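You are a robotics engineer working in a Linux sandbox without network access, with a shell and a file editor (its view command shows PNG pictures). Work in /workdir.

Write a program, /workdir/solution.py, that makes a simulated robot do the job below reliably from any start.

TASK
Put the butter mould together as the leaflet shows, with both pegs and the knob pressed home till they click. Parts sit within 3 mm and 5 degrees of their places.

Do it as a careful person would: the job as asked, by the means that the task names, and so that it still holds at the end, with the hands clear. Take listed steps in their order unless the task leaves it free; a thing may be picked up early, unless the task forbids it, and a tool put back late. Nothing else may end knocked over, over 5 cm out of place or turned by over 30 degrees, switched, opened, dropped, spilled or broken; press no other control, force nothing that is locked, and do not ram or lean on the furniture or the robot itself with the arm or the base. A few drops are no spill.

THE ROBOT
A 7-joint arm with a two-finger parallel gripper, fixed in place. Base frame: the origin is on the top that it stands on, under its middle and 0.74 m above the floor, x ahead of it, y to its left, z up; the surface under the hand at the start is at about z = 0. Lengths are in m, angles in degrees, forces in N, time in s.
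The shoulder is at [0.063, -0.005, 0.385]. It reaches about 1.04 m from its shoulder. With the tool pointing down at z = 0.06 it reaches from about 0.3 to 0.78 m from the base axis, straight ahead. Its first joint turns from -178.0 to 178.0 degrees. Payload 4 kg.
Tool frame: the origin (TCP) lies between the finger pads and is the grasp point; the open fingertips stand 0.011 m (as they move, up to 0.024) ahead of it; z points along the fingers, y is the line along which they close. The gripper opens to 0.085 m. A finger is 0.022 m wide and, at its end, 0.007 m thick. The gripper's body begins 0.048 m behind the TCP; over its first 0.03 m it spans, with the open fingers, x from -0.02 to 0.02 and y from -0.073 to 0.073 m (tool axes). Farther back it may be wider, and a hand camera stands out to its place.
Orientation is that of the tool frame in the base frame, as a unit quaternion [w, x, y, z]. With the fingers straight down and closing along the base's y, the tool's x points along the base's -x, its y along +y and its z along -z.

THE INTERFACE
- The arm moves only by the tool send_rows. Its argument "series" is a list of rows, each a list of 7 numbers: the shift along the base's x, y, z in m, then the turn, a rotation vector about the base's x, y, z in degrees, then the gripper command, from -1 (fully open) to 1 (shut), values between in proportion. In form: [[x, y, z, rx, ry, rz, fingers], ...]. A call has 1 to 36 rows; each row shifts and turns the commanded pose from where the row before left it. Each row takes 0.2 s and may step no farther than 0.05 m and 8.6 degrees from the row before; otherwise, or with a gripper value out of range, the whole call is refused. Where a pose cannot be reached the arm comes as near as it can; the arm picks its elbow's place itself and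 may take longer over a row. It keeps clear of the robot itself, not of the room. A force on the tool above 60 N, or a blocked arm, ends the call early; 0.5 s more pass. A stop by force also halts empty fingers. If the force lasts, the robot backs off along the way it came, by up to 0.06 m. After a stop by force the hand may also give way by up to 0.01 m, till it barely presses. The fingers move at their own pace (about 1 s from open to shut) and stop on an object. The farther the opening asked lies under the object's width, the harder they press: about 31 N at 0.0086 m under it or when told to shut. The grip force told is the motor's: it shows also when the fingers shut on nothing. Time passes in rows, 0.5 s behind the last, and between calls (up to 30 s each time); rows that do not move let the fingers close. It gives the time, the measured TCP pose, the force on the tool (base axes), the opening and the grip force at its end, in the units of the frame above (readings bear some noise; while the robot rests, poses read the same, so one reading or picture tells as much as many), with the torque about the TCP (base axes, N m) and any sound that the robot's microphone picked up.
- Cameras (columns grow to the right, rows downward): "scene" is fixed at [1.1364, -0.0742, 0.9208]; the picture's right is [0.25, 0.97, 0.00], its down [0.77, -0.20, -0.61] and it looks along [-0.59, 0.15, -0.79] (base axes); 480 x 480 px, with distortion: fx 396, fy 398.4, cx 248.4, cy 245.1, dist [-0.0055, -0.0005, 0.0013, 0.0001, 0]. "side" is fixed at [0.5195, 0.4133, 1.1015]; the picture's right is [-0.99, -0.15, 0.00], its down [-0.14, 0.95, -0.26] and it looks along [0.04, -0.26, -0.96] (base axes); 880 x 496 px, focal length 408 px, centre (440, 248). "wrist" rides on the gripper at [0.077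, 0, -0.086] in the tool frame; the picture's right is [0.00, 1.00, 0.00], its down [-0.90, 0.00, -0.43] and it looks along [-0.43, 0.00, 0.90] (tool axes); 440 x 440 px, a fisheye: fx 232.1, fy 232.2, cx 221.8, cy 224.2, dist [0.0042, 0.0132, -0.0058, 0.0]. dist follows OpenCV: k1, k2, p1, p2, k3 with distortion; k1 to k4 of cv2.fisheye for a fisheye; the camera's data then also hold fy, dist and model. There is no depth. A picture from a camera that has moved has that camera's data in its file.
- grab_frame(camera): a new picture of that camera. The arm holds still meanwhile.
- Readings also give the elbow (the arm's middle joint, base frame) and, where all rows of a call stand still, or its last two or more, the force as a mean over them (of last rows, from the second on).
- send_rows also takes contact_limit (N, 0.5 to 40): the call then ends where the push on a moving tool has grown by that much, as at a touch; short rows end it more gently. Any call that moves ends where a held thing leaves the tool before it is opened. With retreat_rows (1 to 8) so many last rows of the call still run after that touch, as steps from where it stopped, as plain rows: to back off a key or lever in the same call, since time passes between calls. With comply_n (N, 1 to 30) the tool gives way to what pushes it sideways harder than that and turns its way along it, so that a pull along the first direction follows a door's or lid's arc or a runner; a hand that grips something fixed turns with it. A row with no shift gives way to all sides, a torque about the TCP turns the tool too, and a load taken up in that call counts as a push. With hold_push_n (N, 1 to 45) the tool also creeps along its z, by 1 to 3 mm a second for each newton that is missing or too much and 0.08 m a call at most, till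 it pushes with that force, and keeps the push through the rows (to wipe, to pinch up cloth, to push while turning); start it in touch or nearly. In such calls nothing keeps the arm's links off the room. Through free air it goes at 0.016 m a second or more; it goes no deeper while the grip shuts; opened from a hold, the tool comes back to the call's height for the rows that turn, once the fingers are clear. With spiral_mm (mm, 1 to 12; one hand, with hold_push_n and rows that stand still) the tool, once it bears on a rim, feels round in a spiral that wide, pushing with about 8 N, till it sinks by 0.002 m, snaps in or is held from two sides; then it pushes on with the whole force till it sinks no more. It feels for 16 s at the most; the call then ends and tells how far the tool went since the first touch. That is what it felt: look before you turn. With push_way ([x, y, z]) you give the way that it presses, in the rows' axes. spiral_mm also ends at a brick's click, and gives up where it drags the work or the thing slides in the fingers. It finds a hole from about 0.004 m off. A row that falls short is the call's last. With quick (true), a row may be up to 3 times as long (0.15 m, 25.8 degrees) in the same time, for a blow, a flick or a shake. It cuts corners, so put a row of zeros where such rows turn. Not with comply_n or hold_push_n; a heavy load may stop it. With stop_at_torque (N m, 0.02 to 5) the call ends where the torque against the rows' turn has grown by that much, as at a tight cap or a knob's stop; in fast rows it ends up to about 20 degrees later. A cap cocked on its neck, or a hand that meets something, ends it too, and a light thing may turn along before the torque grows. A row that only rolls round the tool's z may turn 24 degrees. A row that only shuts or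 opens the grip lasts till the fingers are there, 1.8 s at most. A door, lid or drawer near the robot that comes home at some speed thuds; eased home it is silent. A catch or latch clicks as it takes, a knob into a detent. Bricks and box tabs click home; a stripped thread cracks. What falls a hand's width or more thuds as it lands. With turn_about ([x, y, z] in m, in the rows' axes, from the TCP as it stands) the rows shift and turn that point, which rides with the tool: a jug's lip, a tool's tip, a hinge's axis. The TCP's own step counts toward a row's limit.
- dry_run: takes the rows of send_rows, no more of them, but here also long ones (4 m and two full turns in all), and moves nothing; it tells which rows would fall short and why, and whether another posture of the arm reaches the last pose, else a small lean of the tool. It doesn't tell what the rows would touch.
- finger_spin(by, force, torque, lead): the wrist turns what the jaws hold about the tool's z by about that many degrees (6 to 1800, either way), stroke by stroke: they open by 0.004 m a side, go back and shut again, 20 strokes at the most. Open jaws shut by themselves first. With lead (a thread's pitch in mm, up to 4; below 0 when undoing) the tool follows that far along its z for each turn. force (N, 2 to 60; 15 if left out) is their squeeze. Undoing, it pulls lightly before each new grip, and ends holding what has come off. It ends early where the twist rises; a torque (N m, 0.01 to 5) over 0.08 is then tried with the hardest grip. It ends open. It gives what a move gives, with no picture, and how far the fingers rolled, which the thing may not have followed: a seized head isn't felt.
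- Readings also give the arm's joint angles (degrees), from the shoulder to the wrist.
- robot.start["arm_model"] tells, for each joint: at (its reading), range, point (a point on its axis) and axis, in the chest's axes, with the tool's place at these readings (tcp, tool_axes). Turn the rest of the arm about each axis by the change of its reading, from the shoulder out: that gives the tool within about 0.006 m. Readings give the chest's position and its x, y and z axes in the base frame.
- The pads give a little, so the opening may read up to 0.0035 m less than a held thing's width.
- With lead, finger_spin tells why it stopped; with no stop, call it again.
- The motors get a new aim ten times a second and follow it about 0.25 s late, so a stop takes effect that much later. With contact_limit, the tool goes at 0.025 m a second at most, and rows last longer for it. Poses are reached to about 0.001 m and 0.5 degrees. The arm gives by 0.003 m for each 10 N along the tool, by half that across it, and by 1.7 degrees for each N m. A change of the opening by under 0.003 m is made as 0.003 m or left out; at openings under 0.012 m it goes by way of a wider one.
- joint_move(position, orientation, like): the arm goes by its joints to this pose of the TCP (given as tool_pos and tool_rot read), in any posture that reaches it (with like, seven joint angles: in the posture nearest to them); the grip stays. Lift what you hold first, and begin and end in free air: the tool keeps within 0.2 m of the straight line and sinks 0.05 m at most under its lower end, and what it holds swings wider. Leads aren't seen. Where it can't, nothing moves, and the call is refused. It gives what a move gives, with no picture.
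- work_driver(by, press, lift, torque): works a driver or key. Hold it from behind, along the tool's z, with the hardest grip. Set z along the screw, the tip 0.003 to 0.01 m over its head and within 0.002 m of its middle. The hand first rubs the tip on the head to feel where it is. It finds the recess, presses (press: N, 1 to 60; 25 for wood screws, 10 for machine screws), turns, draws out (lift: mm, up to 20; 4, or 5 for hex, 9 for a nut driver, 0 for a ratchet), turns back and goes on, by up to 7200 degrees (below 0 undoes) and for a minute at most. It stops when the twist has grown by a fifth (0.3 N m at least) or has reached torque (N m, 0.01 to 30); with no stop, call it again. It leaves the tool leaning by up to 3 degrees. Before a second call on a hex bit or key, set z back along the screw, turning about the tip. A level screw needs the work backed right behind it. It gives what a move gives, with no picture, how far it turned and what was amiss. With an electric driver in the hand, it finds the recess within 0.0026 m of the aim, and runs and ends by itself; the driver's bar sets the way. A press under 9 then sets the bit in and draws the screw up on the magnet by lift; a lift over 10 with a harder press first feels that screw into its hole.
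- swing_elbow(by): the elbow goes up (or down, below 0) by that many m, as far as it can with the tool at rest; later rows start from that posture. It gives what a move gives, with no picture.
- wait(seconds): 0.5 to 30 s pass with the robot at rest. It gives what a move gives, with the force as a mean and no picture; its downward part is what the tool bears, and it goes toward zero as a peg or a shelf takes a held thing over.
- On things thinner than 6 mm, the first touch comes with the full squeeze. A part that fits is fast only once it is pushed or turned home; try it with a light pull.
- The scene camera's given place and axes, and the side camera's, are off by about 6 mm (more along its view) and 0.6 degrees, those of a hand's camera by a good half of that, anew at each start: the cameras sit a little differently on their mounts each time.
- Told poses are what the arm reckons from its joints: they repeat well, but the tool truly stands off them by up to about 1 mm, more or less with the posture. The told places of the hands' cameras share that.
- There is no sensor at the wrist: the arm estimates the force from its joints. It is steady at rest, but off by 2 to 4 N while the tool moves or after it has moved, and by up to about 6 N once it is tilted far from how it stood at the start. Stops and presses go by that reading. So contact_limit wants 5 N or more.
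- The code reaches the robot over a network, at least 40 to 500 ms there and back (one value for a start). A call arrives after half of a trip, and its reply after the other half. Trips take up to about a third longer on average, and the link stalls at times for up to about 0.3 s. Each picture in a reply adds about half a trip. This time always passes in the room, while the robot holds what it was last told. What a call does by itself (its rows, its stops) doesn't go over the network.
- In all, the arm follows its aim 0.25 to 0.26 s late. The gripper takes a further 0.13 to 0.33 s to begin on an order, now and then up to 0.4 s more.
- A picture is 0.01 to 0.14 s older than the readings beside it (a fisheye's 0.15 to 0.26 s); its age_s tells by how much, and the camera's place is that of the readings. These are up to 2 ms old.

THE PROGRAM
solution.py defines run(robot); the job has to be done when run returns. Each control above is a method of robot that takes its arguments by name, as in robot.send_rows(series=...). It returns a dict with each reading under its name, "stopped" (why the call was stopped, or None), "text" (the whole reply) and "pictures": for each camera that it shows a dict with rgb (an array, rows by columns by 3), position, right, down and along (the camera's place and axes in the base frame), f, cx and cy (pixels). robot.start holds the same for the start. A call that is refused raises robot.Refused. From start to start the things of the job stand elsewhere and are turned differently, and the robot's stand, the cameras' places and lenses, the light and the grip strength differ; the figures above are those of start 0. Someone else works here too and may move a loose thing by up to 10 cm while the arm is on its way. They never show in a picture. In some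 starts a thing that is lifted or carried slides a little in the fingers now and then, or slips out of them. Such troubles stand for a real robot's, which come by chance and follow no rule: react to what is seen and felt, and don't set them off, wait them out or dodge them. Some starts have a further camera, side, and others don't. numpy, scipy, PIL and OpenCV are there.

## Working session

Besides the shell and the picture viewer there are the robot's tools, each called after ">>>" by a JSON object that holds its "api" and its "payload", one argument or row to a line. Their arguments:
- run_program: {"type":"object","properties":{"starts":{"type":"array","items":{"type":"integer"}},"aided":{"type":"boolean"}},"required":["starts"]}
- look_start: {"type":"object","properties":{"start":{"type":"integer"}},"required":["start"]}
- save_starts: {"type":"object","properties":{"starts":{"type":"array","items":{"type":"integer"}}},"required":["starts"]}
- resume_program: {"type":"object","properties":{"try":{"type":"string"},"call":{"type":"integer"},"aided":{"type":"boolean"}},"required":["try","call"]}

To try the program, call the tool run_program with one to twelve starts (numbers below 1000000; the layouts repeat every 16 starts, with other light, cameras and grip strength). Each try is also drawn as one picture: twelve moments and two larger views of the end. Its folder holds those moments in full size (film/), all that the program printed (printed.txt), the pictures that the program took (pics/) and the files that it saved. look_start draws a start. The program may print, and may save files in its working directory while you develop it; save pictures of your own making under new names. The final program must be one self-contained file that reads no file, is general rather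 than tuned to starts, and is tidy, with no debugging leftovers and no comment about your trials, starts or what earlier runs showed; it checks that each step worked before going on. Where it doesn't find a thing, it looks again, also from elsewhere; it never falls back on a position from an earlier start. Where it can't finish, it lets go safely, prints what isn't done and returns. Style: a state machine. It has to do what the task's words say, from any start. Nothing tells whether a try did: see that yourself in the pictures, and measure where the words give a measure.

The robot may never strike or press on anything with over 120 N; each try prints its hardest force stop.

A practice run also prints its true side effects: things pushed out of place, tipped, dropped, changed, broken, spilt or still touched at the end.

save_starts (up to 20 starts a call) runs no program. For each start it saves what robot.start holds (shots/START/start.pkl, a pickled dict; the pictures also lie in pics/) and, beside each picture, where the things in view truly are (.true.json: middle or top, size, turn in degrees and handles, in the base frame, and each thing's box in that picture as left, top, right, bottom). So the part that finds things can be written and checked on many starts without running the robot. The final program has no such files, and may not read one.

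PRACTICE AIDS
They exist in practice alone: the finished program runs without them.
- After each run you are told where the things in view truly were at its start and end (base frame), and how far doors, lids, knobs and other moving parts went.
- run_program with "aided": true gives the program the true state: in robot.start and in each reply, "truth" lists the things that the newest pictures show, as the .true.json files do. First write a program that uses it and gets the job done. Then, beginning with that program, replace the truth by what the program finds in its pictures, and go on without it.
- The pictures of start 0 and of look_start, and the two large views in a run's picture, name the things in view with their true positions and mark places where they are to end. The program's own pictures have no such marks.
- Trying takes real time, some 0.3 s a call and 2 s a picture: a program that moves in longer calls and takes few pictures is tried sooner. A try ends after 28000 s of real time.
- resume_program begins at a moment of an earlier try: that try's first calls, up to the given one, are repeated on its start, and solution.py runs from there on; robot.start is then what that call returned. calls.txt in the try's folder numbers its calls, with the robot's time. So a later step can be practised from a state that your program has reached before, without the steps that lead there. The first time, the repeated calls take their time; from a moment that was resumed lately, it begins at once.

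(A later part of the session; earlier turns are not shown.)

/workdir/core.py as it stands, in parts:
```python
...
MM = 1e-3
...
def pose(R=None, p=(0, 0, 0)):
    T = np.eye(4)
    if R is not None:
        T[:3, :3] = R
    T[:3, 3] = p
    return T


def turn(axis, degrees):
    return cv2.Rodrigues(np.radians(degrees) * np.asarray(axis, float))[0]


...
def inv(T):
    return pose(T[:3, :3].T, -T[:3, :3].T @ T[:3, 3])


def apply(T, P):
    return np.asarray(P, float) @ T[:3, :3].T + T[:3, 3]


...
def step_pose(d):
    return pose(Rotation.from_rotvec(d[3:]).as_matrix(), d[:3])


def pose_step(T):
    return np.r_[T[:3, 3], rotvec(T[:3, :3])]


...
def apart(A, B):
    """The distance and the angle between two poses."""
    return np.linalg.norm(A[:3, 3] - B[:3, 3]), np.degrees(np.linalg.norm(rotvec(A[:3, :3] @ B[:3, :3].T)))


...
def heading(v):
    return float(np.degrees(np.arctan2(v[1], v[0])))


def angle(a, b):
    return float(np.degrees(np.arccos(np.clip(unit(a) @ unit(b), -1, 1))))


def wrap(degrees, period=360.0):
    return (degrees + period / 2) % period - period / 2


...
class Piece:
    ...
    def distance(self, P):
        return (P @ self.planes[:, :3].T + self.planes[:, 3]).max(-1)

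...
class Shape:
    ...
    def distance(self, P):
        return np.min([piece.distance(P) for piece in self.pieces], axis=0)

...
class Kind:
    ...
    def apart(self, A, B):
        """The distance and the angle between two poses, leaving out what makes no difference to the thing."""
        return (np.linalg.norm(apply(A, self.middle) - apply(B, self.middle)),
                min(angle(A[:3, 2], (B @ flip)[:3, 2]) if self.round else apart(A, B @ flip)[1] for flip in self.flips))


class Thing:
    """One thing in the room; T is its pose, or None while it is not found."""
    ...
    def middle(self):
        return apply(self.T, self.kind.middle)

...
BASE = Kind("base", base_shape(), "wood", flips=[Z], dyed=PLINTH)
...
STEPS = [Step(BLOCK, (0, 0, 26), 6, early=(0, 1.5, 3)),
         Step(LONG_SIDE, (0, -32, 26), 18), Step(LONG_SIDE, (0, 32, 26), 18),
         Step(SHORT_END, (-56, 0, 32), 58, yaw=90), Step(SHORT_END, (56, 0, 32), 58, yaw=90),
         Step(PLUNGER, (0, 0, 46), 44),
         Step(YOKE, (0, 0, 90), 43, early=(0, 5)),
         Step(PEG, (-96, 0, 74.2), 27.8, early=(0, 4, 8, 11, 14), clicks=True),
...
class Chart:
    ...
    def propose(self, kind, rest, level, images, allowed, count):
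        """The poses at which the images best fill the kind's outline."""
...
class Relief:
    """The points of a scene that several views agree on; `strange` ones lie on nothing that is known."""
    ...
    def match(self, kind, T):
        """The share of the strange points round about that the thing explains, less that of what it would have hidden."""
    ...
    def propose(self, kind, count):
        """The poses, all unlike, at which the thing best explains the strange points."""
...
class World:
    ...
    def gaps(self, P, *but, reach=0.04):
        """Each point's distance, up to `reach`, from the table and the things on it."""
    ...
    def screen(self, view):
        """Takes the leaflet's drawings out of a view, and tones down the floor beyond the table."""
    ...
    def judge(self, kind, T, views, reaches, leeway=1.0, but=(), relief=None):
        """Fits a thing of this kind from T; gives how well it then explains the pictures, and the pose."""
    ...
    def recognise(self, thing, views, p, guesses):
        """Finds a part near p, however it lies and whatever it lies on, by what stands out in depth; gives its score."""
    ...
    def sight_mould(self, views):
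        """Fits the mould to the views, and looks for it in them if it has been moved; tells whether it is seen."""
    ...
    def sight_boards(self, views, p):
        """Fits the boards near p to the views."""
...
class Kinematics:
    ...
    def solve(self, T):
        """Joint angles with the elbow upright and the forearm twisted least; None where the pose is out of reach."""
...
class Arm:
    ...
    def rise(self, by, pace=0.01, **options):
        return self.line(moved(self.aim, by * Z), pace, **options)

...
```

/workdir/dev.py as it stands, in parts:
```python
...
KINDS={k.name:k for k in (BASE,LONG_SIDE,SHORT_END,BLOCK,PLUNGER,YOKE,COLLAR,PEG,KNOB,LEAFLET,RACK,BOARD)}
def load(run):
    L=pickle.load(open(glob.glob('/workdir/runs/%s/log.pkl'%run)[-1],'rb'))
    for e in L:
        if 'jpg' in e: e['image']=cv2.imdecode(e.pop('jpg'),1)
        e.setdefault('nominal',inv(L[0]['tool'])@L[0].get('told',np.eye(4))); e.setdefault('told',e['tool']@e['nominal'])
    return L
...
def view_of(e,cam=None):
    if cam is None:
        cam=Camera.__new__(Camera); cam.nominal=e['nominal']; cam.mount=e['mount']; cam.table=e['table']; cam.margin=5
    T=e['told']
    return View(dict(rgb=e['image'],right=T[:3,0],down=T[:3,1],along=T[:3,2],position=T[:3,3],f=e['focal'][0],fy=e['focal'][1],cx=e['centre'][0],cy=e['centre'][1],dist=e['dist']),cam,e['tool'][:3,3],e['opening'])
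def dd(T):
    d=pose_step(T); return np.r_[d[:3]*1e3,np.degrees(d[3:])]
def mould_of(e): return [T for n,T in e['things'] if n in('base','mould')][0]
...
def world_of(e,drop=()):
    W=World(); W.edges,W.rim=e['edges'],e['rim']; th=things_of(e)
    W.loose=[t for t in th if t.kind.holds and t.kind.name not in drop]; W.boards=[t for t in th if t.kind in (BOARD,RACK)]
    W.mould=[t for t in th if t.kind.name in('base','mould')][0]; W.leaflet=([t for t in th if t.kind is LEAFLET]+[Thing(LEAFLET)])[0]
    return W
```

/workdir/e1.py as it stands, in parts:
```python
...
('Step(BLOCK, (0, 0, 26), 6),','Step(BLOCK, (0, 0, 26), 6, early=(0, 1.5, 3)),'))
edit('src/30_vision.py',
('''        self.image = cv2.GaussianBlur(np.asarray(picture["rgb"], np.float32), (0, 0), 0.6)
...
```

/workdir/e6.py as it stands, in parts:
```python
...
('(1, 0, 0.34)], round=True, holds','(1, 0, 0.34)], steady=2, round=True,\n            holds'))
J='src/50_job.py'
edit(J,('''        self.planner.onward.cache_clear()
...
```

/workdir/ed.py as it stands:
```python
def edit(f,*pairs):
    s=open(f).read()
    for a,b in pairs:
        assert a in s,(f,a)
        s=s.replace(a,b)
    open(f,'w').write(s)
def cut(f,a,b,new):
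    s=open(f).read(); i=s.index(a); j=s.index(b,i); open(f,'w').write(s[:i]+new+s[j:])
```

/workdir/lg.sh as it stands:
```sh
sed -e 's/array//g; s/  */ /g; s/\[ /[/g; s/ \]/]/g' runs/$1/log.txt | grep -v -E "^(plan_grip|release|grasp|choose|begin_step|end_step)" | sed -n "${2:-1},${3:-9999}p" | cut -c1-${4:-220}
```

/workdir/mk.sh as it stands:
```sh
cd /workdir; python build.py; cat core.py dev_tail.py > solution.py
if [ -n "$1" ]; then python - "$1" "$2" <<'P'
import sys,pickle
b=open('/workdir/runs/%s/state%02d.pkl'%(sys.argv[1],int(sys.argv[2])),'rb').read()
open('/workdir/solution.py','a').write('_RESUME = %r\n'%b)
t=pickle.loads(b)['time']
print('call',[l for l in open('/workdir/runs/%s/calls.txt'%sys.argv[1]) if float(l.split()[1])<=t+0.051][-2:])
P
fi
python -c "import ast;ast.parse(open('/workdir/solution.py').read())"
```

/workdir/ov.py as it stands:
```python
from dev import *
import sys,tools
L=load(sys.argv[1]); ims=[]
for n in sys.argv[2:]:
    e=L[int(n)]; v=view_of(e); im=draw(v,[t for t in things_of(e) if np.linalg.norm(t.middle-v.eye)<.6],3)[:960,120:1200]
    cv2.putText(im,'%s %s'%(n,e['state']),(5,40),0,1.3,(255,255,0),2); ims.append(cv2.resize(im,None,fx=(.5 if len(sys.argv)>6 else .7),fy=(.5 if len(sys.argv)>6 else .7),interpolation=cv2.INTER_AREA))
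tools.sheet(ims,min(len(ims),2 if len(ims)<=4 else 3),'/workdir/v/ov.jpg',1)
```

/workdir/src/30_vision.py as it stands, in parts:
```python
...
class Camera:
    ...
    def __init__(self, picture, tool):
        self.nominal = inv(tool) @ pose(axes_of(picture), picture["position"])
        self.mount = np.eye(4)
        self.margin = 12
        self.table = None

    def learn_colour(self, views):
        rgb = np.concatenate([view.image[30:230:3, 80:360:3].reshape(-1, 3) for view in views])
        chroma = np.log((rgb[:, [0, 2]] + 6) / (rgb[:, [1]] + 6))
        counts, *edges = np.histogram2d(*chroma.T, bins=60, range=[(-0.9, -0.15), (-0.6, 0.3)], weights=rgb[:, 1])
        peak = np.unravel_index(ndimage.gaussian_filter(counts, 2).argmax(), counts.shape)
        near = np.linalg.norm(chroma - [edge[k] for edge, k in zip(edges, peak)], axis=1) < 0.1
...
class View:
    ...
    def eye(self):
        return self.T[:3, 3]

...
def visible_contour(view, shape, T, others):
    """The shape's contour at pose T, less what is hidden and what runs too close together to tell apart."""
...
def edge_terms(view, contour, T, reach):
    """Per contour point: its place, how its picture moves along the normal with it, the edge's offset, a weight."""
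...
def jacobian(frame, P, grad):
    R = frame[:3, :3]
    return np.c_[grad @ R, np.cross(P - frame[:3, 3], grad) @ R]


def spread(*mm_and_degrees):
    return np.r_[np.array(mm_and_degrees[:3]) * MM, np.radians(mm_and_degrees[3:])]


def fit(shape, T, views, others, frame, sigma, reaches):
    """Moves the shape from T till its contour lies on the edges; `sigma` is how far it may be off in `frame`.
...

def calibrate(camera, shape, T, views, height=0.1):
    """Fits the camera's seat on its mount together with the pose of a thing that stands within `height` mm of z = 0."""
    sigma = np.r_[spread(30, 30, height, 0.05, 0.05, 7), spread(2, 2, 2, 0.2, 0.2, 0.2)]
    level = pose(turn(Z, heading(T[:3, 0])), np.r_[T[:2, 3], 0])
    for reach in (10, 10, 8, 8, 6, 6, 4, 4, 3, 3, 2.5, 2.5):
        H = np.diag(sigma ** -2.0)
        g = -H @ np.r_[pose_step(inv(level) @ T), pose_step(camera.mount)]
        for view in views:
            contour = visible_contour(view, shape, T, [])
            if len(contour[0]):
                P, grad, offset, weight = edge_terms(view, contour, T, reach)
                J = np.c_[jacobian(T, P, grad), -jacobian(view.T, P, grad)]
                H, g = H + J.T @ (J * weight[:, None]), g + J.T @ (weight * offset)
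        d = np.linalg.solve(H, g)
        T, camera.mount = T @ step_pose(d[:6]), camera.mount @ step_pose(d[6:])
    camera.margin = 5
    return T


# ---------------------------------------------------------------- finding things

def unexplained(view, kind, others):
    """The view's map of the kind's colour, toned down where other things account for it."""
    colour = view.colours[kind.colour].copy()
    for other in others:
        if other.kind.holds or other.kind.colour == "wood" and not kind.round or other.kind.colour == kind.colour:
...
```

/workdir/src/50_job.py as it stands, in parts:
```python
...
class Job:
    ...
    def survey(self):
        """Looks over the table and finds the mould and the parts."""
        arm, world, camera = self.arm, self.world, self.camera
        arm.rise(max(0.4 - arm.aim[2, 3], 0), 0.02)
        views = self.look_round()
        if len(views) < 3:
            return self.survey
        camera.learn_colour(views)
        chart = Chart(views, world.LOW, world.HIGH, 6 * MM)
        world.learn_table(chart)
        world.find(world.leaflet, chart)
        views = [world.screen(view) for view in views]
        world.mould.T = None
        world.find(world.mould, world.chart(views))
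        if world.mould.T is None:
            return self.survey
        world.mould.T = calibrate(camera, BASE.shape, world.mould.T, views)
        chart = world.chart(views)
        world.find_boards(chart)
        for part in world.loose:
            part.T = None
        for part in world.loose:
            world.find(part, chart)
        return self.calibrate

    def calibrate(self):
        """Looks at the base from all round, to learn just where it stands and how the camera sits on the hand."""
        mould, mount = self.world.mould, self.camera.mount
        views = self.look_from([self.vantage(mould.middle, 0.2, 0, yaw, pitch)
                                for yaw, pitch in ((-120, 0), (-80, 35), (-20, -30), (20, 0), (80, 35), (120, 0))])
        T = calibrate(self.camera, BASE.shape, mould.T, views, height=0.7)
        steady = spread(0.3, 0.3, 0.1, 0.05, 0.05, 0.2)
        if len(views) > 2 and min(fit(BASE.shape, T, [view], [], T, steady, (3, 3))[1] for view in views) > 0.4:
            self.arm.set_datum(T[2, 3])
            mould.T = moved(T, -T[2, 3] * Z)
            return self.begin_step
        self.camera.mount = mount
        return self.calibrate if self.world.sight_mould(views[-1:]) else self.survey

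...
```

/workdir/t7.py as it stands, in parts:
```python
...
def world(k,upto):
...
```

```bash
cd /workdir && for r in runs/01[3-8]_*; do echo "== $r $(grep -c SLID $r/log.txt) slides"; grep -n -E "left the tool|^recover" $r/log.txt | grep -v "^.*recover short end t1[5-7]" | cut -c1-170 | head -${N:-5}; done 2>/dev/null | grep -v "^$" | head -70; grep -h -B1 SLID runs/01[3-8]_*/log.txt | cut -c1-150 | head -40
```

```text
== runs/013_start11 0 slides
610:    send 4 {'hold_push_n': 10, 'push_way': [0, 0, -1], 'spiral_mm': 3} t1161 off [ -0.4   -1.   -12.3    0.51   0.49   0.22] F [-2.  -2.1 -2. ] w0.0 gf 26.4 STOP stop
612:recover peg robot t1161 pic 133
858:recover collar robot t1640 pic 181
861:recover collar robot t1641 pic 181
864:recover collar robot t1642 pic 181
== runs/014_start11 32 slides
== runs/015_start0 2 slides
48:    swing False [ 14.  38.   0.  94.   0.  48. 122.] [-10.7  53.6   0.3  61.1  -0.2  65.4 -26.6] the held thing left the tool; the commanded pose is now the measured o
50:recover long side t214.4 pic 24
== runs/015_start1 4 slides
172:    send 8 {} t553 z63.4 off [-0.4 -0.4  0.2] F [ 0.7 -0.6 -0.9] w37.2 STOP row 7: the held thing left the tool 
173:recover yoke t553.0 pic 64
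192:    send 4 {} t606 z187.1 off [-0.3 -0.2 -0. ] F [-0.1 -0.4 -0.8] w39.7 STOP row 4: the held thing left the tool 
193:recover yoke t605.8 pic 70
== runs/015_start11 11 slides
== runs/015_start15 12 slides
== runs/016_start11  slides
== runs/017_start32 0 slides
== runs/017_start33 1 slides
== runs/017_start34 0 slides
20:    swing False [  2.  33.   0. 114.   0.  32. 134.] [  7.2  33.5  -3.6 114.3   3.4  32.3  98.8] the held thing left the tool; the commanded pose is now the measured o
22:recover carved block t171.5 pic 24
44:recover carved block t228.5 pic 34
45:    send 1 {} t230 z69.4 off [ 4.4  5.6 -1.4] F [-1.7 -2.  -0.3] w0.0 STOP row 1: the held thing left the tool 
46:    send 7 {} t230 z76.5 off [  4.1   5.5 -44.3] F [ 0.1 -1.2  0.2] w0.0 STOP row 1: the held thing left the tool 
== runs/017_start47 1 slides
== runs/018_start35 1 slides
23:recover carved block t138.0 pic 18
68:recover long side t257.3 pic 36
102:recover long side t430.3 pic 67
186:recover short end t716.5 pic 101
== runs/018_start36 3 slides
23:recover carved block t144.5 pic 18
67:recover long side t257.2 pic 36
90:    send 3 {} t320 z193.3 off [-0.3 -0.2  0.3] F [0.5 1.2 2.4] w0.0 STOP row 3: the held thing left the tool heard: thud
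92:recover long side t320.2 pic 47
111:recover long side t381.7 pic 56
lift carved block robot t113 pic 13
    part SLID vs plan [ 0.27  0.05  1.55 -0.02 -0.99 -0.36] sup 0.34 loose 0.65 [ 0.1  0.   1.6 -0.  -1.  -0.3]
--
lift long side robot t165 pic 21
    part SLID vs plan [ 0.59 -0.28  1.33 -0.08 -0.13 -0.37] sup 0.33 loose 0.56 [ 0.5 -0.2  1.3 -0.1 -0.1 -0.4]
--
align long side robot t220 pic 30
    part SLID vs plan [ 0.75 -0.09  0.68 -0.12 -0.62 -0.16] sup 0.44 loose 0.59 [ 0.3  0.   0.7 -0.1 -0.6  0.1]
--
lift short end robot t257 pic 37
    part SLID vs plan [ 0.94 -0.14 -1.97 -0.08 -0.12 -0.55] sup 0.23 loose 0.57 [ 0.9 -0.1 -2.  -0.1 -0.1 -0.5]
--
lift short end robot t302 pic 41
    part SLID vs plan [-0.32 -0.13 -0.58 -0.08 -0.15 -0.62] sup 0.46 loose 0.65 [-0.4 -0.1 -0.6 -0.1 -0.1 -0.6]
--
align short end robot t312 pic 42
    part SLID vs plan [-0.61  0.04  0.82  0.03  0.72  0.2 ] sup 0.16 loose 0.70 [-0.1  0.1  1.4  0.1  0.9  0.8]
    mould True [-0.14  0.1  -0.05  0.06] sup 0.64 0.64
    part SLID vs plan [-0.28 -0.04  1.32 -0.02  0.82 -0.2 ] sup 0.52 loose 0.73 [ 0.4 -0.1  0.5 -0.   0.1 -0.4]
--
lift short end robot t360 pic 49
    part SLID vs plan [-1.05  0.21  3.27  0.19  0.39  0.36] sup 0.50 loose 0.71 [-1.   0.1  3.3  0.2  0.4  0.4]
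--
align short end robot t374 pic 50
    part SLID vs plan [-0.5   0.17 -1.21  0.22  0.15 -0.09] sup 0.45 loose 0.71 [ 0.5 -0.1 -4.5  0.  -0.2 -0.4]
--
align plunger robot t428 pic 58
    part SLID vs plan [ 1.49  0.04 -0.56 -0.02 -0.53  0.11] sup 0.32 loose 0.54 [ 1.6 -0.  -0.5  0.1 -0.4  0.1]
--
    mould True [-0.02 -0.12 -0.05  0.03] sup 0.69 0.70
    part SLID vs plan [-0.07  0.69 -1.31 -0.35 -0.05  0.07] sup 0.37 loose 0.60 [-0.1  0.7 -1.3 -0.3 -0.   0.1]
--
    mould True [-0.09  0.29  0.16 -0.24] sup 0.61 0.61
    part SLID vs plan [ 3.9   0.01 -2.01 -0.04 -6.88 -0.01] sup 0.43 loose 0.59 [ 2.   0.  -2.2 -0.  -6.9 -0. ]
    mould True [ 0.07 -0.3   0.11  0.18] sup 0.60 0.60
    part SLID vs plan [  6.51  -0.04  -4.13  -0.07 -10.94  -0.03] sup 0.39 loose 0.55 [ 1.4 -0.  -2.4 -0.  -4.1 -0. ]
--
align peg robot t622 pic 77
    part SLID vs plan [ 5.64 -0.04 -5.06 -0.1  -8.76 -0.04] sup 0.28 loose 0.63 [-0.2  0.  -0.7 -0.   2.2 -0. ]
--
```

```bash
cd /workdir && sh lg.sh 018_start36 1 9999 190 | grep -v -E "^(carry|lift|approach| send 1 | part| stance| cpu)" | cut -c1-190 | sed -n '151,215p'; sh lg.sh 018_start35 1 9999 190 | tail -75 | head -32
```

```text
assess plunger t1098.1 pic 154
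 in_place False 297.5 mm 89.9 deg TRUE-est [-206.8 211.3 -37.4] tilt 0/0.0 yaw 136.0/45.6
 board butter board [-1.74 0.36 0.37]
 plan 1.7 direct True w16 open 26 tilt 0 tcp [0. 0. 79.]
align plunger t1125.7 pic 157
FORCED DROP low
 held TRUE-est [0.1 0.5 0.8] tilt 0/0.2 yaw 136.0/135.7
recover plunger t1130.6 pic 157
inspect plunger t1136.0 pic 157
 recog 0.34 spot [468. 122. 55.] 6 views None [(([461., 107., 109.]), 28)]
search plunger t1158.1 pic 163
locate plunger t1199.1 pic 170
 track plunger 0.82 [407. 188. 44.] by [1. 0. -2.] TRUE-est [51.2 -82.6 64.5] tilt 27/0.0 yaw -137.0/45.8
inspect plunger t1214.5 pic 172
 board butter board [3.11 -0.12 -0.02]
 recog 0.61 spot [407. 188. 55.] 6 views None [(([458., 105., 108.]), 27)]
search plunger t1235.2 pic 178
SKIP
locate yoke t1283.1 pic 185
 track yoke 1.74 [500. -150. 6.] by [0. 0. -0.] TRUE-est [-0. 0.1 -0.] tilt 0/180.0 yaw 120.0/120.2
assess yoke t1301.3 pic 187
 in_place False 288.0 mm 74.7 deg TRUE-est [32.2 -271.5 -90.] tilt 0/0.0 yaw 120.0/45.5
 plan 4.7 direct True w50 open 60 tilt 0 tcp [0. 0. -13.]
FORCED DROP mid
 send 5 {} t1331 z168.7 off [-5.2 39.8 -0.5] F [0. 1.8 1.7] w55.6 
recover yoke t1330.6 pic 190
inspect yoke t1336.5 pic 190
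 recog 1.47 spot [476. 42. 55.] 6 views (([524., 13., 57.]), 'on mould', ([-38., -117., 57.]), 'up', ([0.43, -0.14, -0.89])) TRUE-est [-0.2 0.2 -0.7] tilt 27/153.2 yaw 115.0/115.0
assess yoke t1357.9 pic 196
 in_place False 129.0 mm 75.7 deg TRUE-est [56.8 -108.6 -39.9] tilt 27/0.0 yaw 115.0/45.5
 plan 2.9 direct True w50 open 60 tilt 27 tcp [0. 0. -8.]
align yoke t1403.5 pic 199
 held TRUE-est [0.1 1. 0.7] tilt 5/176.9 yaw 45.0/45.3
align yoke t1410.1 pic 202
 held TRUE-est [0.6 0.5 0.5] tilt 4/179.7 yaw 46.0/45.6
insert yoke t1414.7 pic 205
 send 28 {'contact_limit': 8} t1419 z144.2 off [0.4 0.3 28.4] F [-0.4 0.1 3.4] w50.0 STOP row 13: touch 
 lowered [0. 0.] to 5.0: 33.4
 send 4 {'hold_push_n': 10, 'spiral_mm': 3} t1436 z142.1 off [2.3 -0.2 -2.1] F [-1.1 2.9 8.3] w50.0 the tool went since the first touch: [0.002, -0.0004, -0.002]
 send 18 {'contact_limit': 8} t1439 z142.5 off [1.7 0.3 26.7] F [-0.1 1.5 2.4] w50.0 STOP row 4: touch 
 lowered [0. 0.] to 5.0: 31.7
 at [1.6 0.6 -83.4 -0.1 0.6 0.2]
align yoke t1441.6 pic 205
 held TRUE-est [1.3 1.8 1.9] tilt 18/165.2 yaw 45.0/45.4
align yoke t1444.8 pic 206
 mould True [1.32 -0.29 0.08 0.03]
 held TRUE-est [1.5 1.3 2.4] tilt 3/179.9 yaw 45.0/45.5
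insert yoke t1449.9 pic 209
 send 28 {'contact_limit': 8} t1454 z142.9 off [1.1 0.3 28.8] F [-2. 0.6 3.2] w50.0 STOP row 13: touch 
 lowered [0. 0.] to 5.0: 33.8
 send 4 {'hold_push_n': 10, 'spiral_mm': 3} t1461 z137.5 off [2.8 1.5 -5.4] F [-0.1 2.6 3.4] w50.0 STOP row 4: it sank and bears again, or is held from two sides the tool went since the firs
 send 16 {'contact_limit': 8} t1464 z139.0 off [-0.3 -0. 24.9] F [-0.5 1.7 1.6] w50.0 STOP row 4: touch 
 lowered [0. 0.] to 5.0: 29.9
 at [-0.1 -0.1 -82.8 -0.1 -0.2 -0.1]
align yoke t1466.5 pic 209
 mould True [-0.98 0.55 -0.06 0.1]
 held TRUE-est [0.9 1.1 4.] tilt 19/164.4 yaw 45.0/45.5
give_up yoke t1466.5 pic 210
 send 36 {'contact_limit': 6} t1471 z142.8 off [0.1 -0.2 92.1] F [0.4 1.2 1.3] w50.0 STOP row 14: touch 
 send 1 {} t1728 z87.1 off [-0.1 0.2 0.] F [-1.3 -4.8 28.7] w58.1 
 send 4 {} t1729 z95.7 off [0. -1.7 -11.4] F [0.1 -0.9 2.6] w58.1 
carry short end t1729.0 pic 228
 stance 44.7 tilt 53 early -0
lay_down short end t1729.0 pic 228
 send 3 {} t1730 z86.6 off [-0.1 1.4 11.3] F [-2.3 -4.3 25.7] w58.1 
recover short end t1730.3 pic 228
 send 1 {} t1731 z86.5 off [-0.1 0.2 -0.1] F [-2.3 -3.9 25.5] w58.1 
 send 4 {} t1732 z94.9 off [0.2 -0.8 -11.7] F [-1.5 -2.2 2.1] w58.1 
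put_aside short end t1732.5 pic 228
lay_down short end t1732.5 pic 228
 send 3 {} t1734 z86.3 off [-0.1 0.5 11.] F [-1.8 -5.3 27.1] w58.1 
recover short end t1734.2 pic 228
 send 1 {} t1735 z86.3 off [0. 0.3 0.] F [-1.8 -4.8 26.8] w58.1 
 send 4 {} t1736 z95.7 off [0.3 -0.9 -10.6] F [-2.5 -1. 1.6] w58.1 
carry short end t1736.4 pic 228
 stance 44.7 tilt 53 early -0
lay_down short end t1736.4 pic 228
 send 3 {} t1738 z86.0 off [-0.8 1.8 10.7] F [-0.4 -4.3 24.9] w58.1 
recover short end t1737.7 pic 228
 send 1 {} t1738 z86.0 off [-0.1 0.2 0.] F [-0.5 -4. 24.9] w58.1 
 send 4 {} t1740 z94.8 off [0.8 -1.3 -11.2] F [-0.5 -0.7 1.9] w58.1 
carry short end t1739.8 pic 228
 stance 44.7 tilt 53 early -0
lay_down short end t1739.8 pic 228
 send 3 {} t1741 z85.7 off [-0.8 1.1 10.4] F [-1.7 -3.4 23.7] w58.1 
recover short end t1741.1 pic 228
 send 1 {} t1742 z85.7 off [0. 0.2 0.] F [-1.8 -3.1 23.6] w58.1 
 send 4 {} t1743 z95.9 off [0.7 -1. -9.8] F [-1. -0.6 1.9] w58.1 
put_aside short end t1743.3 pic 228
lay_down short end t1743.3 pic 228
 send 3 {} t1745 z85.2 off [-0.8 0.7 9.9] F [-0.6 -4.4 23.2] w58.1 
```

```bash
cd /workdir && cat ed.py && cp -r src src_old3 && python - <<'E'
from ed import *
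cut('src/30_vision.py','def calibrate(camera','# ---------------------------------------------------------------- finding things','''def calibrate(camera, shape, T, views, height=0.1):
    """Fits the camera's seat on its mount together with the pose of a thing that stands within `height` mm of z = 0.

    What is known of the seat already counts, and each view may be off by as much as the arm errs.
    """
    errors, tools, views = np.zeros((len(views), 6)), [view.tool for view in views], list(map(copy.copy, views))
    known = linalg.block_diag(np.diag(spread(30, 30, height, 0.05, 0.05, 7) ** -2.0), np.linalg.inv(camera.doubt),
                              *[np.diag(spread(0.5, 0.5, 0.5, 0.08, 0.08, 0.08) ** -2.0)] * len(views))
    level, seat = pose(turn(Z, heading(T[:3, 0])), np.r_[T[:2, 3], 0]), camera.mount
    for reach in (10, 10, 8, 8, 6, 6, 4, 4, 3, 3, 2.5, 2.5):
        H, g = known, -known @ np.r_[pose_step(inv(level) @ T), pose_step(inv(seat) @ camera.mount), errors.ravel()]
        for view, tool, error, which in zip(views, tools, errors, np.eye(len(views))):
            view.tool = tool @ step_pose(error)
            contour = visible_contour(view, shape, T, [])
            if len(contour[0]):
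                P, grad, offset, weight = edge_terms(view, contour, T, reach)
                J = np.c_[jacobian(T, P, grad), -jacobian(view.T, P, grad), np.kron(which, -jacobian(view.tool, P, grad))]
                H, g = H + J.T @ (J * weight[:, None]), g + J.T @ (weight * offset)
        d = np.linalg.solve(H, g)
        T, camera.mount, errors = T @ step_pose(d[:6]), camera.mount @ step_pose(d[6:12]), errors + d[12:].reshape(-1, 6)
    camera.doubt, camera.margin = 2 * np.linalg.inv(H)[6:12, 6:12], 5
    return T


''')
edit('src/30_vision.py',('''        self.mount = np.eye(4)
        self.margin = 12
        self.table = None
''','''        self.table = None
        self.forget()

    def forget(self):
        """Goes back to the told seat. `doubt` is the seat's covariance; `margin` (px) is kept round the fingers."""
        self.mount, self.doubt, self.margin = np.eye(4), np.diag(spread(3, 3, 3, 0.35, 0.35, 0.35) ** 2), 12
'''))
edit('src/50_job.py',('''        arm.rise(max(0.4 - arm.aim[2, 3], 0), 0.02)
''','''        camera.forget()
        arm.rise(max(0.4 - arm.aim[2, 3], 0), 0.02)
'''),('''        mould, mount = self.world.mould, self.camera.mount
''','''        mould, camera = self.world.mould, self.camera
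        known = camera.mount, camera.doubt
'''),('''        T = calibrate(self.camera, BASE.shape, mould.T, views, height=0.7)
        steady = spread(0.3, 0.3, 0.1, 0.05, 0.05, 0.2)
        if len(views) > 2 and min(fit(BASE.shape, T, [view], [], T, steady, (3, 3))[1] for view in views) > 0.4:
''','''        T = calibrate(camera, BASE.shape, mould.T, views, height=0.7)
        steady = spread(0.3, 0.3, 0.3, 0.05, 0.05, 0.1)
        fits = [fit(BASE.shape, T, [view], [], T, steady, (4, 3, 3)) for view in views]
        if len(views) > 2 and all(support > 0.4 and apart(T, U)[0] < 2.5 * MM for U, support in fits):
'''),('''        self.camera.mount = mount
''','''        camera.mount, camera.doubt = known
'''))
E
sh mk.sh; cat >> dev.py <<'E'
def recalibrate(L,run):
    """new-style calibration on a logged run; rewrites mount in later entries"""
    e=L[0]; cam=view_of(e).camera; cam.forget(); sv=[x for x in L if x['state']=='survey'][-7:]; cv=[x for x in L if x['state']=='calibrate'][-6:]
    calibrate(cam,BASE.shape,mould_of(sv[-1]),[view_of(x,cam) for x in sv])
    T=calibrate(cam,BASE.shape,mould_of(cv[-1]),[view_of(x,cam) for x in cv],height=.7)
    for x in L: x['mount']=cam.mount
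    return T,cam,[view_of(x,cam) for x in cv]
E
cat > c6.py <<'E'
from dev import *
import sys,os
for run in sys.argv[1:]:
    run=os.path.basename(run); L=load(run); T,cam,V=recalibrate(L,run); e=[x for x in L if x['state']=='calibrate'][-1]
    tr=[t for t in e['truth'] or [] if t['name']=='butter mould base'][0]
    F=[fit(BASE.shape,T,[v],[],T,spread(0.3, 0.3, 0.3, 0.05, 0.05, 0.1),(4,3,3)) for v in V]
    print(run,dd(cam.mount),'sd',np.sqrt(np.diag(cam.doubt)/2)*np.r_[[1e3]*3,[57.3]*3],((T[:2,3]-tr['centre'][:2])*1e3).round(1),'z%.2f'%(T[2,3]*1e3),'yaw %.2f'%wrap(heading(T[:3,0])-tr['yaw'],180),np.array([s for _,s in F]),np.array([apart(T,U)[0]*1e3 for U,_ in F]).round(1))
E
python c6.py runs/018* runs/017* runs/015*
```

```text
def edit(f,*pairs):
    s=open(f).read()
    for a,b in pairs:
        assert a in s,(f,a)
        s=s.replace(a,b)
    open(f,'w').write(s)
def cut(f,a,b,new):
    s=open(f).read(); i=s.index(a); j=s.index(b,i); open(f,'w').write(s[:i]+new+s[j:])
018_start35 [ 1.21 -0.96  2.7  -0.03 -0.15 -0.32] sd [0.26 0.28 0.3  0.04 0.04 0.06] [ 0.2 -0.4] z0.08 yaw 0.39 [0.84 0.75 0.82 0.84 0.78 0.79] [0.8 0.8 1.  0.1 1.  0.6]
018_start36 [ 0.64  3.04 -0.55 -0.01  0.3   0.02] sd [0.27 0.31 0.31 0.04 0.05 0.07] [-0.4 -0.2] z-0.22 yaw -0.49 [0.71 0.76 0.72 0.73 0.79 0.72] [0.2 0.2 0.3 0.2 0.2 0.1]
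017_start32 [-1.65  0.27  7.24 -0.21  0.35 -0.04] sd [0.26 0.3  0.31 0.04 0.05 0.06] [ 0.3 -0.5] z-0.03 yaw 0.15 [0.82 0.74 0.79 0.82 0.73 0.78] [0.1 0.2 0.3 0.1 0.2 0.2]
017_start33 [-0.94  2.05 -4.16 -0.14 -0.08  0.  ] sd [0.26 0.31 0.31 0.04 0.05 0.06] [-0.   0.2] z0.08 yaw 0.21 [0.8  0.74 0.78 0.83 0.73 0.76] [0.1 0.2 0.4 0.5 0.2 0.2]
017_start34 [-1.65  2.31 -6.   -0.37  0.19 -0.08] sd [0.27 0.33 0.31 0.04 0.05 0.06] [-0.7 -0.2] z-0.46 yaw 0.16 [0.81 0.78 0.78 0.82 0.76 0.79] [0.3 0.3 0.2 0.3 0.3 0.1]
017_start47 [-2.56  1.12  1.55 -0.04  0.16 -0.03] sd [0.27 0.33 0.32 0.04 0.05 0.07] [0.5 0.2] z-0.02 yaw -0.01 [0.7  0.76 0.74 0.72 0.78 0.74] [0.3 0.3 0.2 0.1 0.1 0.3]
015_start0 [-3.59  1.81 -3.52 -0.25  0.05  0.21] sd [0.31 0.35 0.39 0.05 0.05 0.08] [0.1 0.3] z-0.13 yaw 0.09 [0.79 0.78 0.82 0.78] [0.1 0.2 0.1 0.1]
015_start1 [ 0.02  2.48 -6.4  -0.29 -0.18 -0.3 ] sd [0.31 0.35 0.39 0.05 0.05 0.08] [0.  0.3] z0.06 yaw 0.30 [0.79 0.77 0.82 0.75] [0.1 0.1 0.2 0.1]
015_start11 [-0.1   4.8   4.96 -0.02 -0.08 -0.18] sd [0.3  0.34 0.39 0.05 0.05 0.08] [-0.4 -0.4] z-0.01 yaw -0.25 [0.83 0.81 0.83 0.79] [0.4 0.1 0.  0.3]
015_start15 [-1.83  2.06  2.24  0.22  0.28 -0.01] sd [0.31 0.35 0.4  0.05 0.05 0.09] [-0.1  0.5] z-0.13 yaw 0.02 [0.71 0.76 0.75 0.76] [0.2 0.3 0.1 0.2]
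```

```bash
cd /workdir && cat > r2.py <<'E'
from dev import *
import sys,time,os,tools
TRUE={'long side': 'long side', 'short end': 'short end', 'carved block': 'carved block', 'plunger': 'plunger', 'yoke': 'yoke', 'collar': 'stop collar', 'peg': 'yoke peg', 'knob': 'plunger knob'}
def groups(L):
    out=[];cur=[]
    for e in L:
        if e['state']=='inspect' and (not cur or len(cur)<6 and np.allclose(e['spot'][:2],cur[-1]['spot'][:2])) : cur.append(e)
        else:
            if len(cur)>2: out.append(cur)
            cur=[e] if e['state']=='inspect' else []
    if len(cur)>2: out.append(cur)
    return out
def scene(L,g):
    e=g[-1]; W=world_of(e); kind=KINDS[e['part']]
    left=sum(s.kind is kind for s in STEPS[e['placed']:]); same=[t for t in W.loose if t.kind is kind]
    if len(same)>=left: W.loose.remove(min(same,key=lambda t:np.linalg.norm(t.middle[:2]-e['spot'][:2])))
    part=Thing(kind); W.loose.append(part); cam=view_of(e).camera
    return W,part,[W.screen(view_of(x,cam)) for x in g],e
if __name__=='__main__':
  for arg in sys.argv[1:]:
    run,_,sel=arg.partition(':'); L=load(run)
    if run<'019': recalibrate(L,run)
    for g in groups(L):
        if sel and str(g[0]['n']) not in sel.split(','): continue
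        W,part,V,e=scene(L,g); spot=e['spot'][:2]; t0=time.time()
        if run<'019': W.mould.T=recalibrate(L,run)[0]; W.mould.T[2,3]=0
        by=np.linalg.norm(spot-W.mould.middle[:2])<.12; spot=np.r_[spot,.055 if by else .02]; guesses=[]; ok=None
        if W.mould.distance(spot)<.08: ok=W.sight_mould(V); guesses=[W.mould.T@s.T for s in STEPS[e['placed']:] if s.kind is part.kind]
        W.sight_boards(V,spot); s=W.recognise(part,V,spot,guesses)
        tr=[t for t in e['truth'] if t['name']==TRUE[part.kind.name]]; p=spot if part.T is None else part.middle
        t=min(tr,key=lambda t:np.linalg.norm(t['centre']-p)) if tr else None
        print(run,g[0]['n'],part.kind.name,ok,'%.2f'%s,t and ((t['centre']-p)*1e3).round(1),t and t['tilt'],None if part.T is None else round(angle(part.T[:3,2],Z)),'%.0fs'%(time.time()-t0),flush=True)
E
(python r2.py 018_start35 > v/a.txt &  python r2.py 018_start36 > v/b.txt; wait); cat v/a.txt v/b.txt; python ov.py 018_start36 117 120 157 160
```

```text
018_start35 18 carved block True 1.50 [-0.2  0.4 -0.3] 14 15 36s
018_start35 36 long side True 0.86 [-0.5  0.7  0. ] 0 0 25s
018_start35 49 long side True 1.07 [0.3 0.3 0. ] 0 0 30s
018_start35 67 long side True 1.80 [ 0.5  0.7 -0.4] 70 70 33s
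018_start35 73 long side True 1.78 [ 0.4  0.8 -0.6] 70 69 26s
018_start35 101 short end None 1.38 [0.6 0.  0. ] 0 0 17s
018_start35 114 short end None 1.04 [ 0.5 -0.8 -0. ] 0 0 15s
018_start35 120 short end None 1.39 [ 0.7  0.1 -0. ] 0 0 20s
018_start35 195 short end None 1.28 [-0.4 -0.2 -0.9] 17 17 22s
018_start35 213 short end None 1.78 [-0.5 -0.2 -1.4] 86 86 20s
018_start35 219 short end None 1.77 [-0.1  0.1 -0.5] 86 86 24s
018_start36 18 carved block True 1.45 [-0.5  0.4  0.1] 0 0 33s
018_start36 36 long side True 1.14 [-0.2 -0.3  0.1] 0 0 25s
018_start36 47 long side None 1.59 [ 0.2  0.  -0. ] 0 0 25s
018_start36 56 long side True 1.68 [ 0.5  0.2 -0. ] 55 54 29s
018_start36 64 long side True 1.53 [ 0.4  0.4 -0.2] 55 54 31s
018_start36 77 long side True 1.46 [-1.   0.4 -0.9] 55 54 27s
018_start36 88 short end None 1.91 [ 0.3  0.4 -0.1] 88 88 18s
018_start36 94 short end None 1.69 [ 0.4  0.1 -0.5] 88 88 20s
018_start36 117 short end True 0.62 [-30.7   8.    6. ] 41 None 25s
018_start36 130 short end True 1.14 [ 53.7 -69.5  39.2] 0 123 24s
018_start36 138 short end True 0.85 [ 62.6 -58.6  40.6] 0 118 21s
018_start36 146 short end True 1.14 [ 53.9 -69.5  39.6] 0 123 23s
018_start36 157 plunger True 0.33 [ -6.8 -14.6  54. ] 28 None 25s
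018_start36 172 plunger True 0.82 [102.4 -59.4  55.4] 27 30 24s
018_start36 190 yoke True 1.43 [-0.2  0.2 -0.9] 27 153 14s
```

View /workdir/v/ov.jpg

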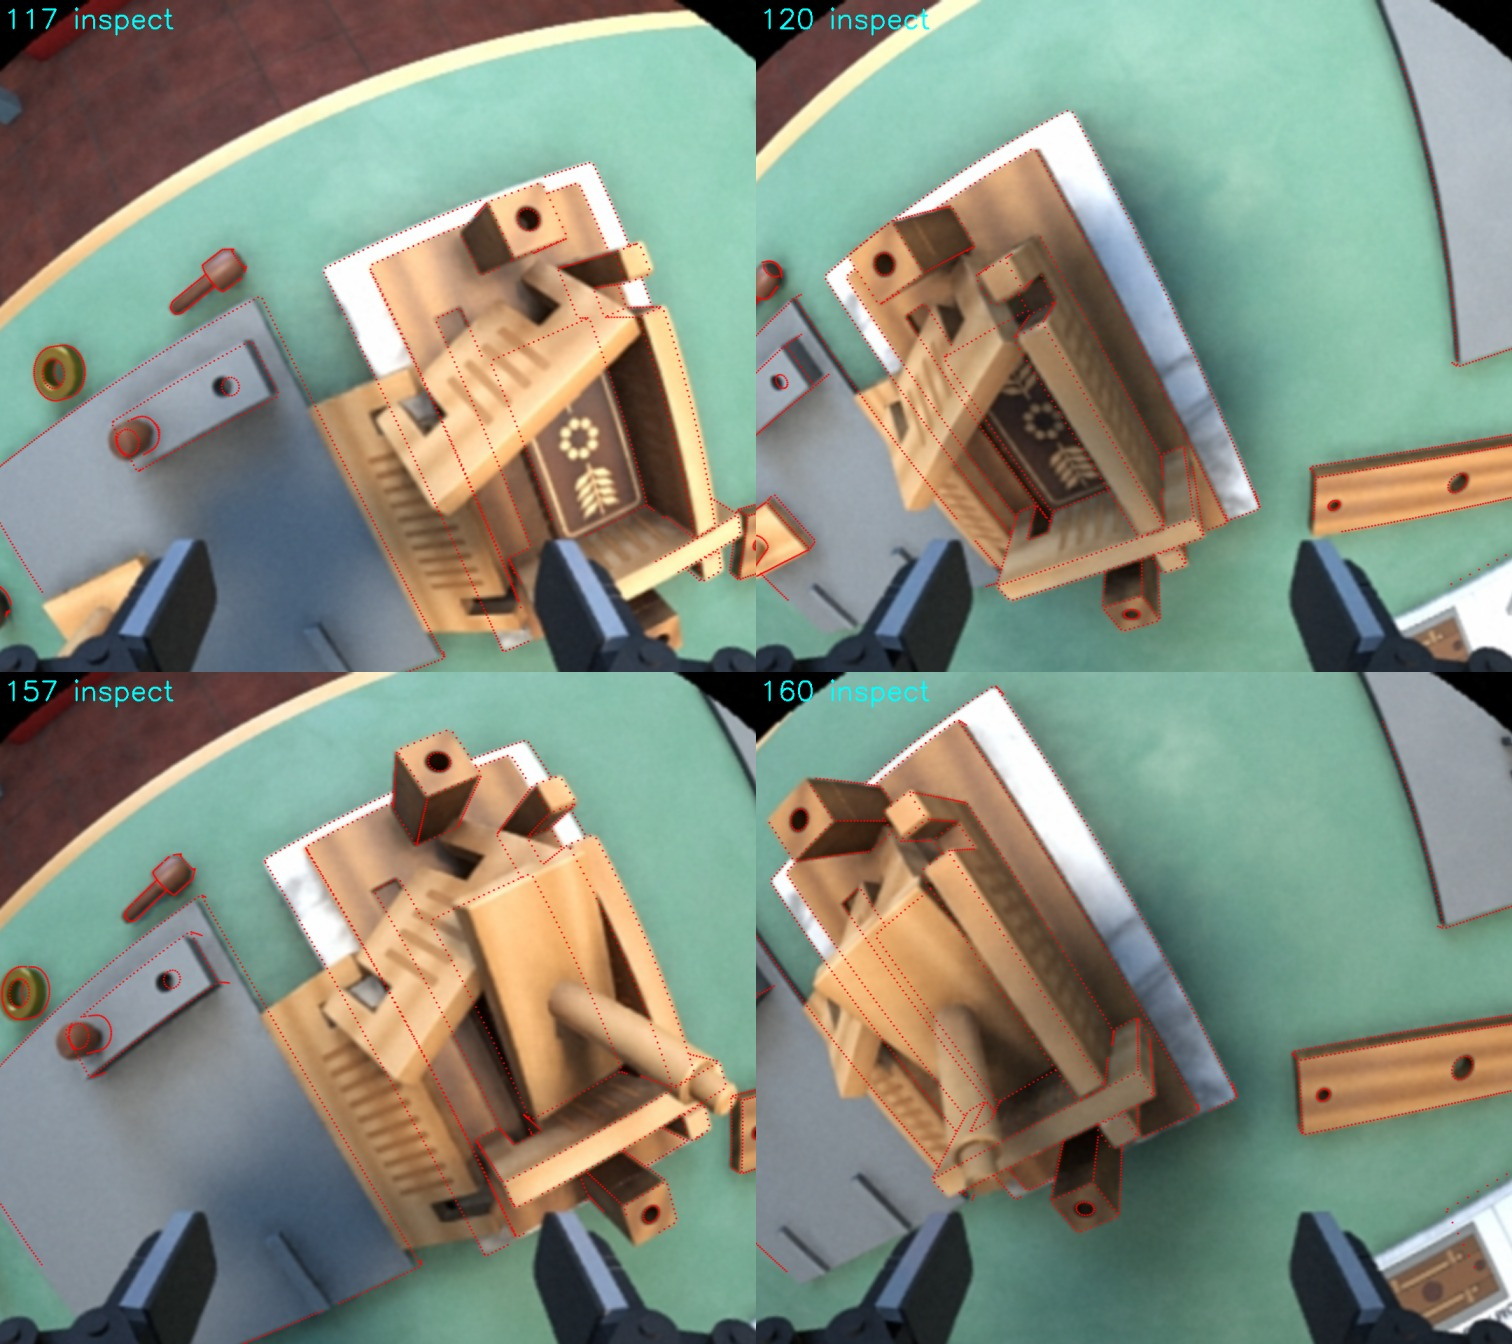

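```bash
cd /workdir && cat > r3.py <<'E'
from r2 import *
L=load('018_start36'); G={g[0]['n']:g for g in groups(L)}; extra=[]
for n in (77,117,157):
    W,part,V,e=scene(L,G[n]); spot=np.r_[e['spot'][:2],.055]; W.loose+=extra; kind=part.kind
    W.sight_mould(V)
    relief=Relief(V,spot,.16,lambda P:W.gaps(P,part,reach=.01)); t0=time.time(); ps=relief.propose(kind,24); t1=time.time()
    res=[]
    for k,T in enumerate(ps):
        s,U=W.judge(kind,T,V,(8, 7, 6, 5, 4, 3, 2.5, 2.5),but=[part],relief=relief); res.append((s,k,relief.match(kind,T),relief.match(kind,U),U))
    res.sort(key=lambda r:-r[0]); print(n,len(relief.strange),'%.1f %.1f'%(t1-t0,time.time()-t1),[(t['centre'],t['tilt']) for t in e['truth'] if t['name']==TRUE[kind.name]])
    for s,k,m0,m1,U in res[:4]: print('   %.2f #%d m %.2f->%.2f'%(s,k,m0,m1),(apply(U,kind.middle)*1e3).round(1),round(angle(U[:3,2],Z)))
    extra.append(Thing(kind,res[0][-1]))
E
python r3.py
```

```text
77 570 7.0 4.5 [([0.49, 0.099, 0.058], 0), ([0.405, 0.175, 0.023], 55)]
   1.45 #0 m 0.69->0.73 [405.9 174.6  23.6] 54
   1.12 #12 m 0.52->0.62 [405.7 174.9  23.4] 127
   1.12 #2 m 0.60->0.60 [399.8 180.6  17.5] 55
   1.10 #10 m 0.53->0.63 [404.3 177.6  20.7] 55
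117 74 3.0 3.0 [([0.429, 0.081, 0.061], 0), ([0.476, 0.17, 0.061], 41)]
   0.68 #1 m 0.38->0.34 [476.1 170.2  60. ] 41
   0.60 #0 m 0.42->0.22 [476.9 170.   60.7] 41
   0.58 #3 m 0.33->0.36 [489.6 166.   61.4] 41
   0.49 #2 m 0.36->0.34 [481.6 168.3  59.5] 139
157 83 6.2 3.1 [([0.461, 0.107, 0.109], 28)]
   0.96 #0 m 0.47->0.42 [460.9 106.5 109.6] 28
   0.94 #1 m 0.46->0.43 [477.2 138.7  41.9] 152
   0.66 #2 m 0.34->0.32 [460.9 106.6 109.3] 27
   0.64 #4 m 0.21->0.27 [460.9 106.6 109.3] 27
```

```bash
which gcc cc g++ clang tcc; python -c "
import importlib
for m in ('numba','cffi','Cython','matplotlib','pybullet'):
    print(m, importlib.util.find_spec(m) is not None)" 2>&1 | tail -6; python --version; cd /workdir; cat p2.py | head -40
```

```text
Traceback (most recent call last):
  File "<string>", line 4, in <module>
    print(m, importlib.util.find_spec(m) is not None)
             ^^^^^^^^^^^^^^
AttributeError: module 'importlib' has no attribute 'util'
Python 3.13.15
from dev import *
import time,sys
def chain(W,P,part,st):
    out=[]
    for k in range(5):
        t0=time.time(); pl=P.choose_grip(part,st)
        if not pl: out.append('NONE %.0fs'%(time.time()-t0)); break
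        s=P.put(part,pl.grip,pl.width,pl.targets)
        out.append('[%.1f w%.0f %.0f>%.0f %.0fs]'%(pl.cost,pl.width*1e3,angle(pl.tool[:3,2],-Z),angle(s.tool[:3,2],-Z),time.time()-t0))
        if s.target<pl.targets.final: out.append('done'); break
        part.T=s.tool@inv(pl.grip); out.append('%s up%s'%(part.middle[:2],part.T[2,:3].round(0).astype(int)))
    print('  ',*out,flush=True)
run,top=sys.argv[1],int(sys.argv[2])
for done,rest in ((7,None),(0,1),(0,3),(1,1),(2,1),(2,3),(3,1),(4,1),(4,3),(5,1),(5,2),(6,1),(7,2),(9,2),(10,2),(10,3)):
    W,K=state_world(run,min(done,top)); [W.build_in([p for p in W.loose if p.kind is s.kind][0],s) for s in STEPS[top:done]]; P=Planner(W,K); st=STEPS[done]
    part=min([p for p in W.loose if p.kind is st.kind],key=lambda p:np.linalg.norm(p.middle[:2]))
    part.T=W.levelled(part.kind,part.T,[],[part]) if rest is None else shift(*map(float,sys.argv[3:5]))@spin(Z,20)@st.kind.rests[rest]; print(st.kind.name,rest,end=''); chain(W,P,part,st)which: no gcc in (/usr/local/sbin:/usr/local/bin:/usr/sbin:/usr/bin:/sbin:/bin)
which: no cc in (/usr/local/sbin:/usr/local/bin:/usr/sbin:/usr/bin:/sbin:/bin)
which: no g++ in (/usr/local/sbin:/usr/local/bin:/usr/sbin:/usr/bin:/sbin:/bin)
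which: no clang in (/usr/local/sbin:/usr/local/bin:/usr/sbin:/usr/bin:/sbin:/bin)
which: no tcc in (/usr/local/sbin:/usr/local/bin:/usr/sbin:/usr/bin:/sbin:/bin)
```

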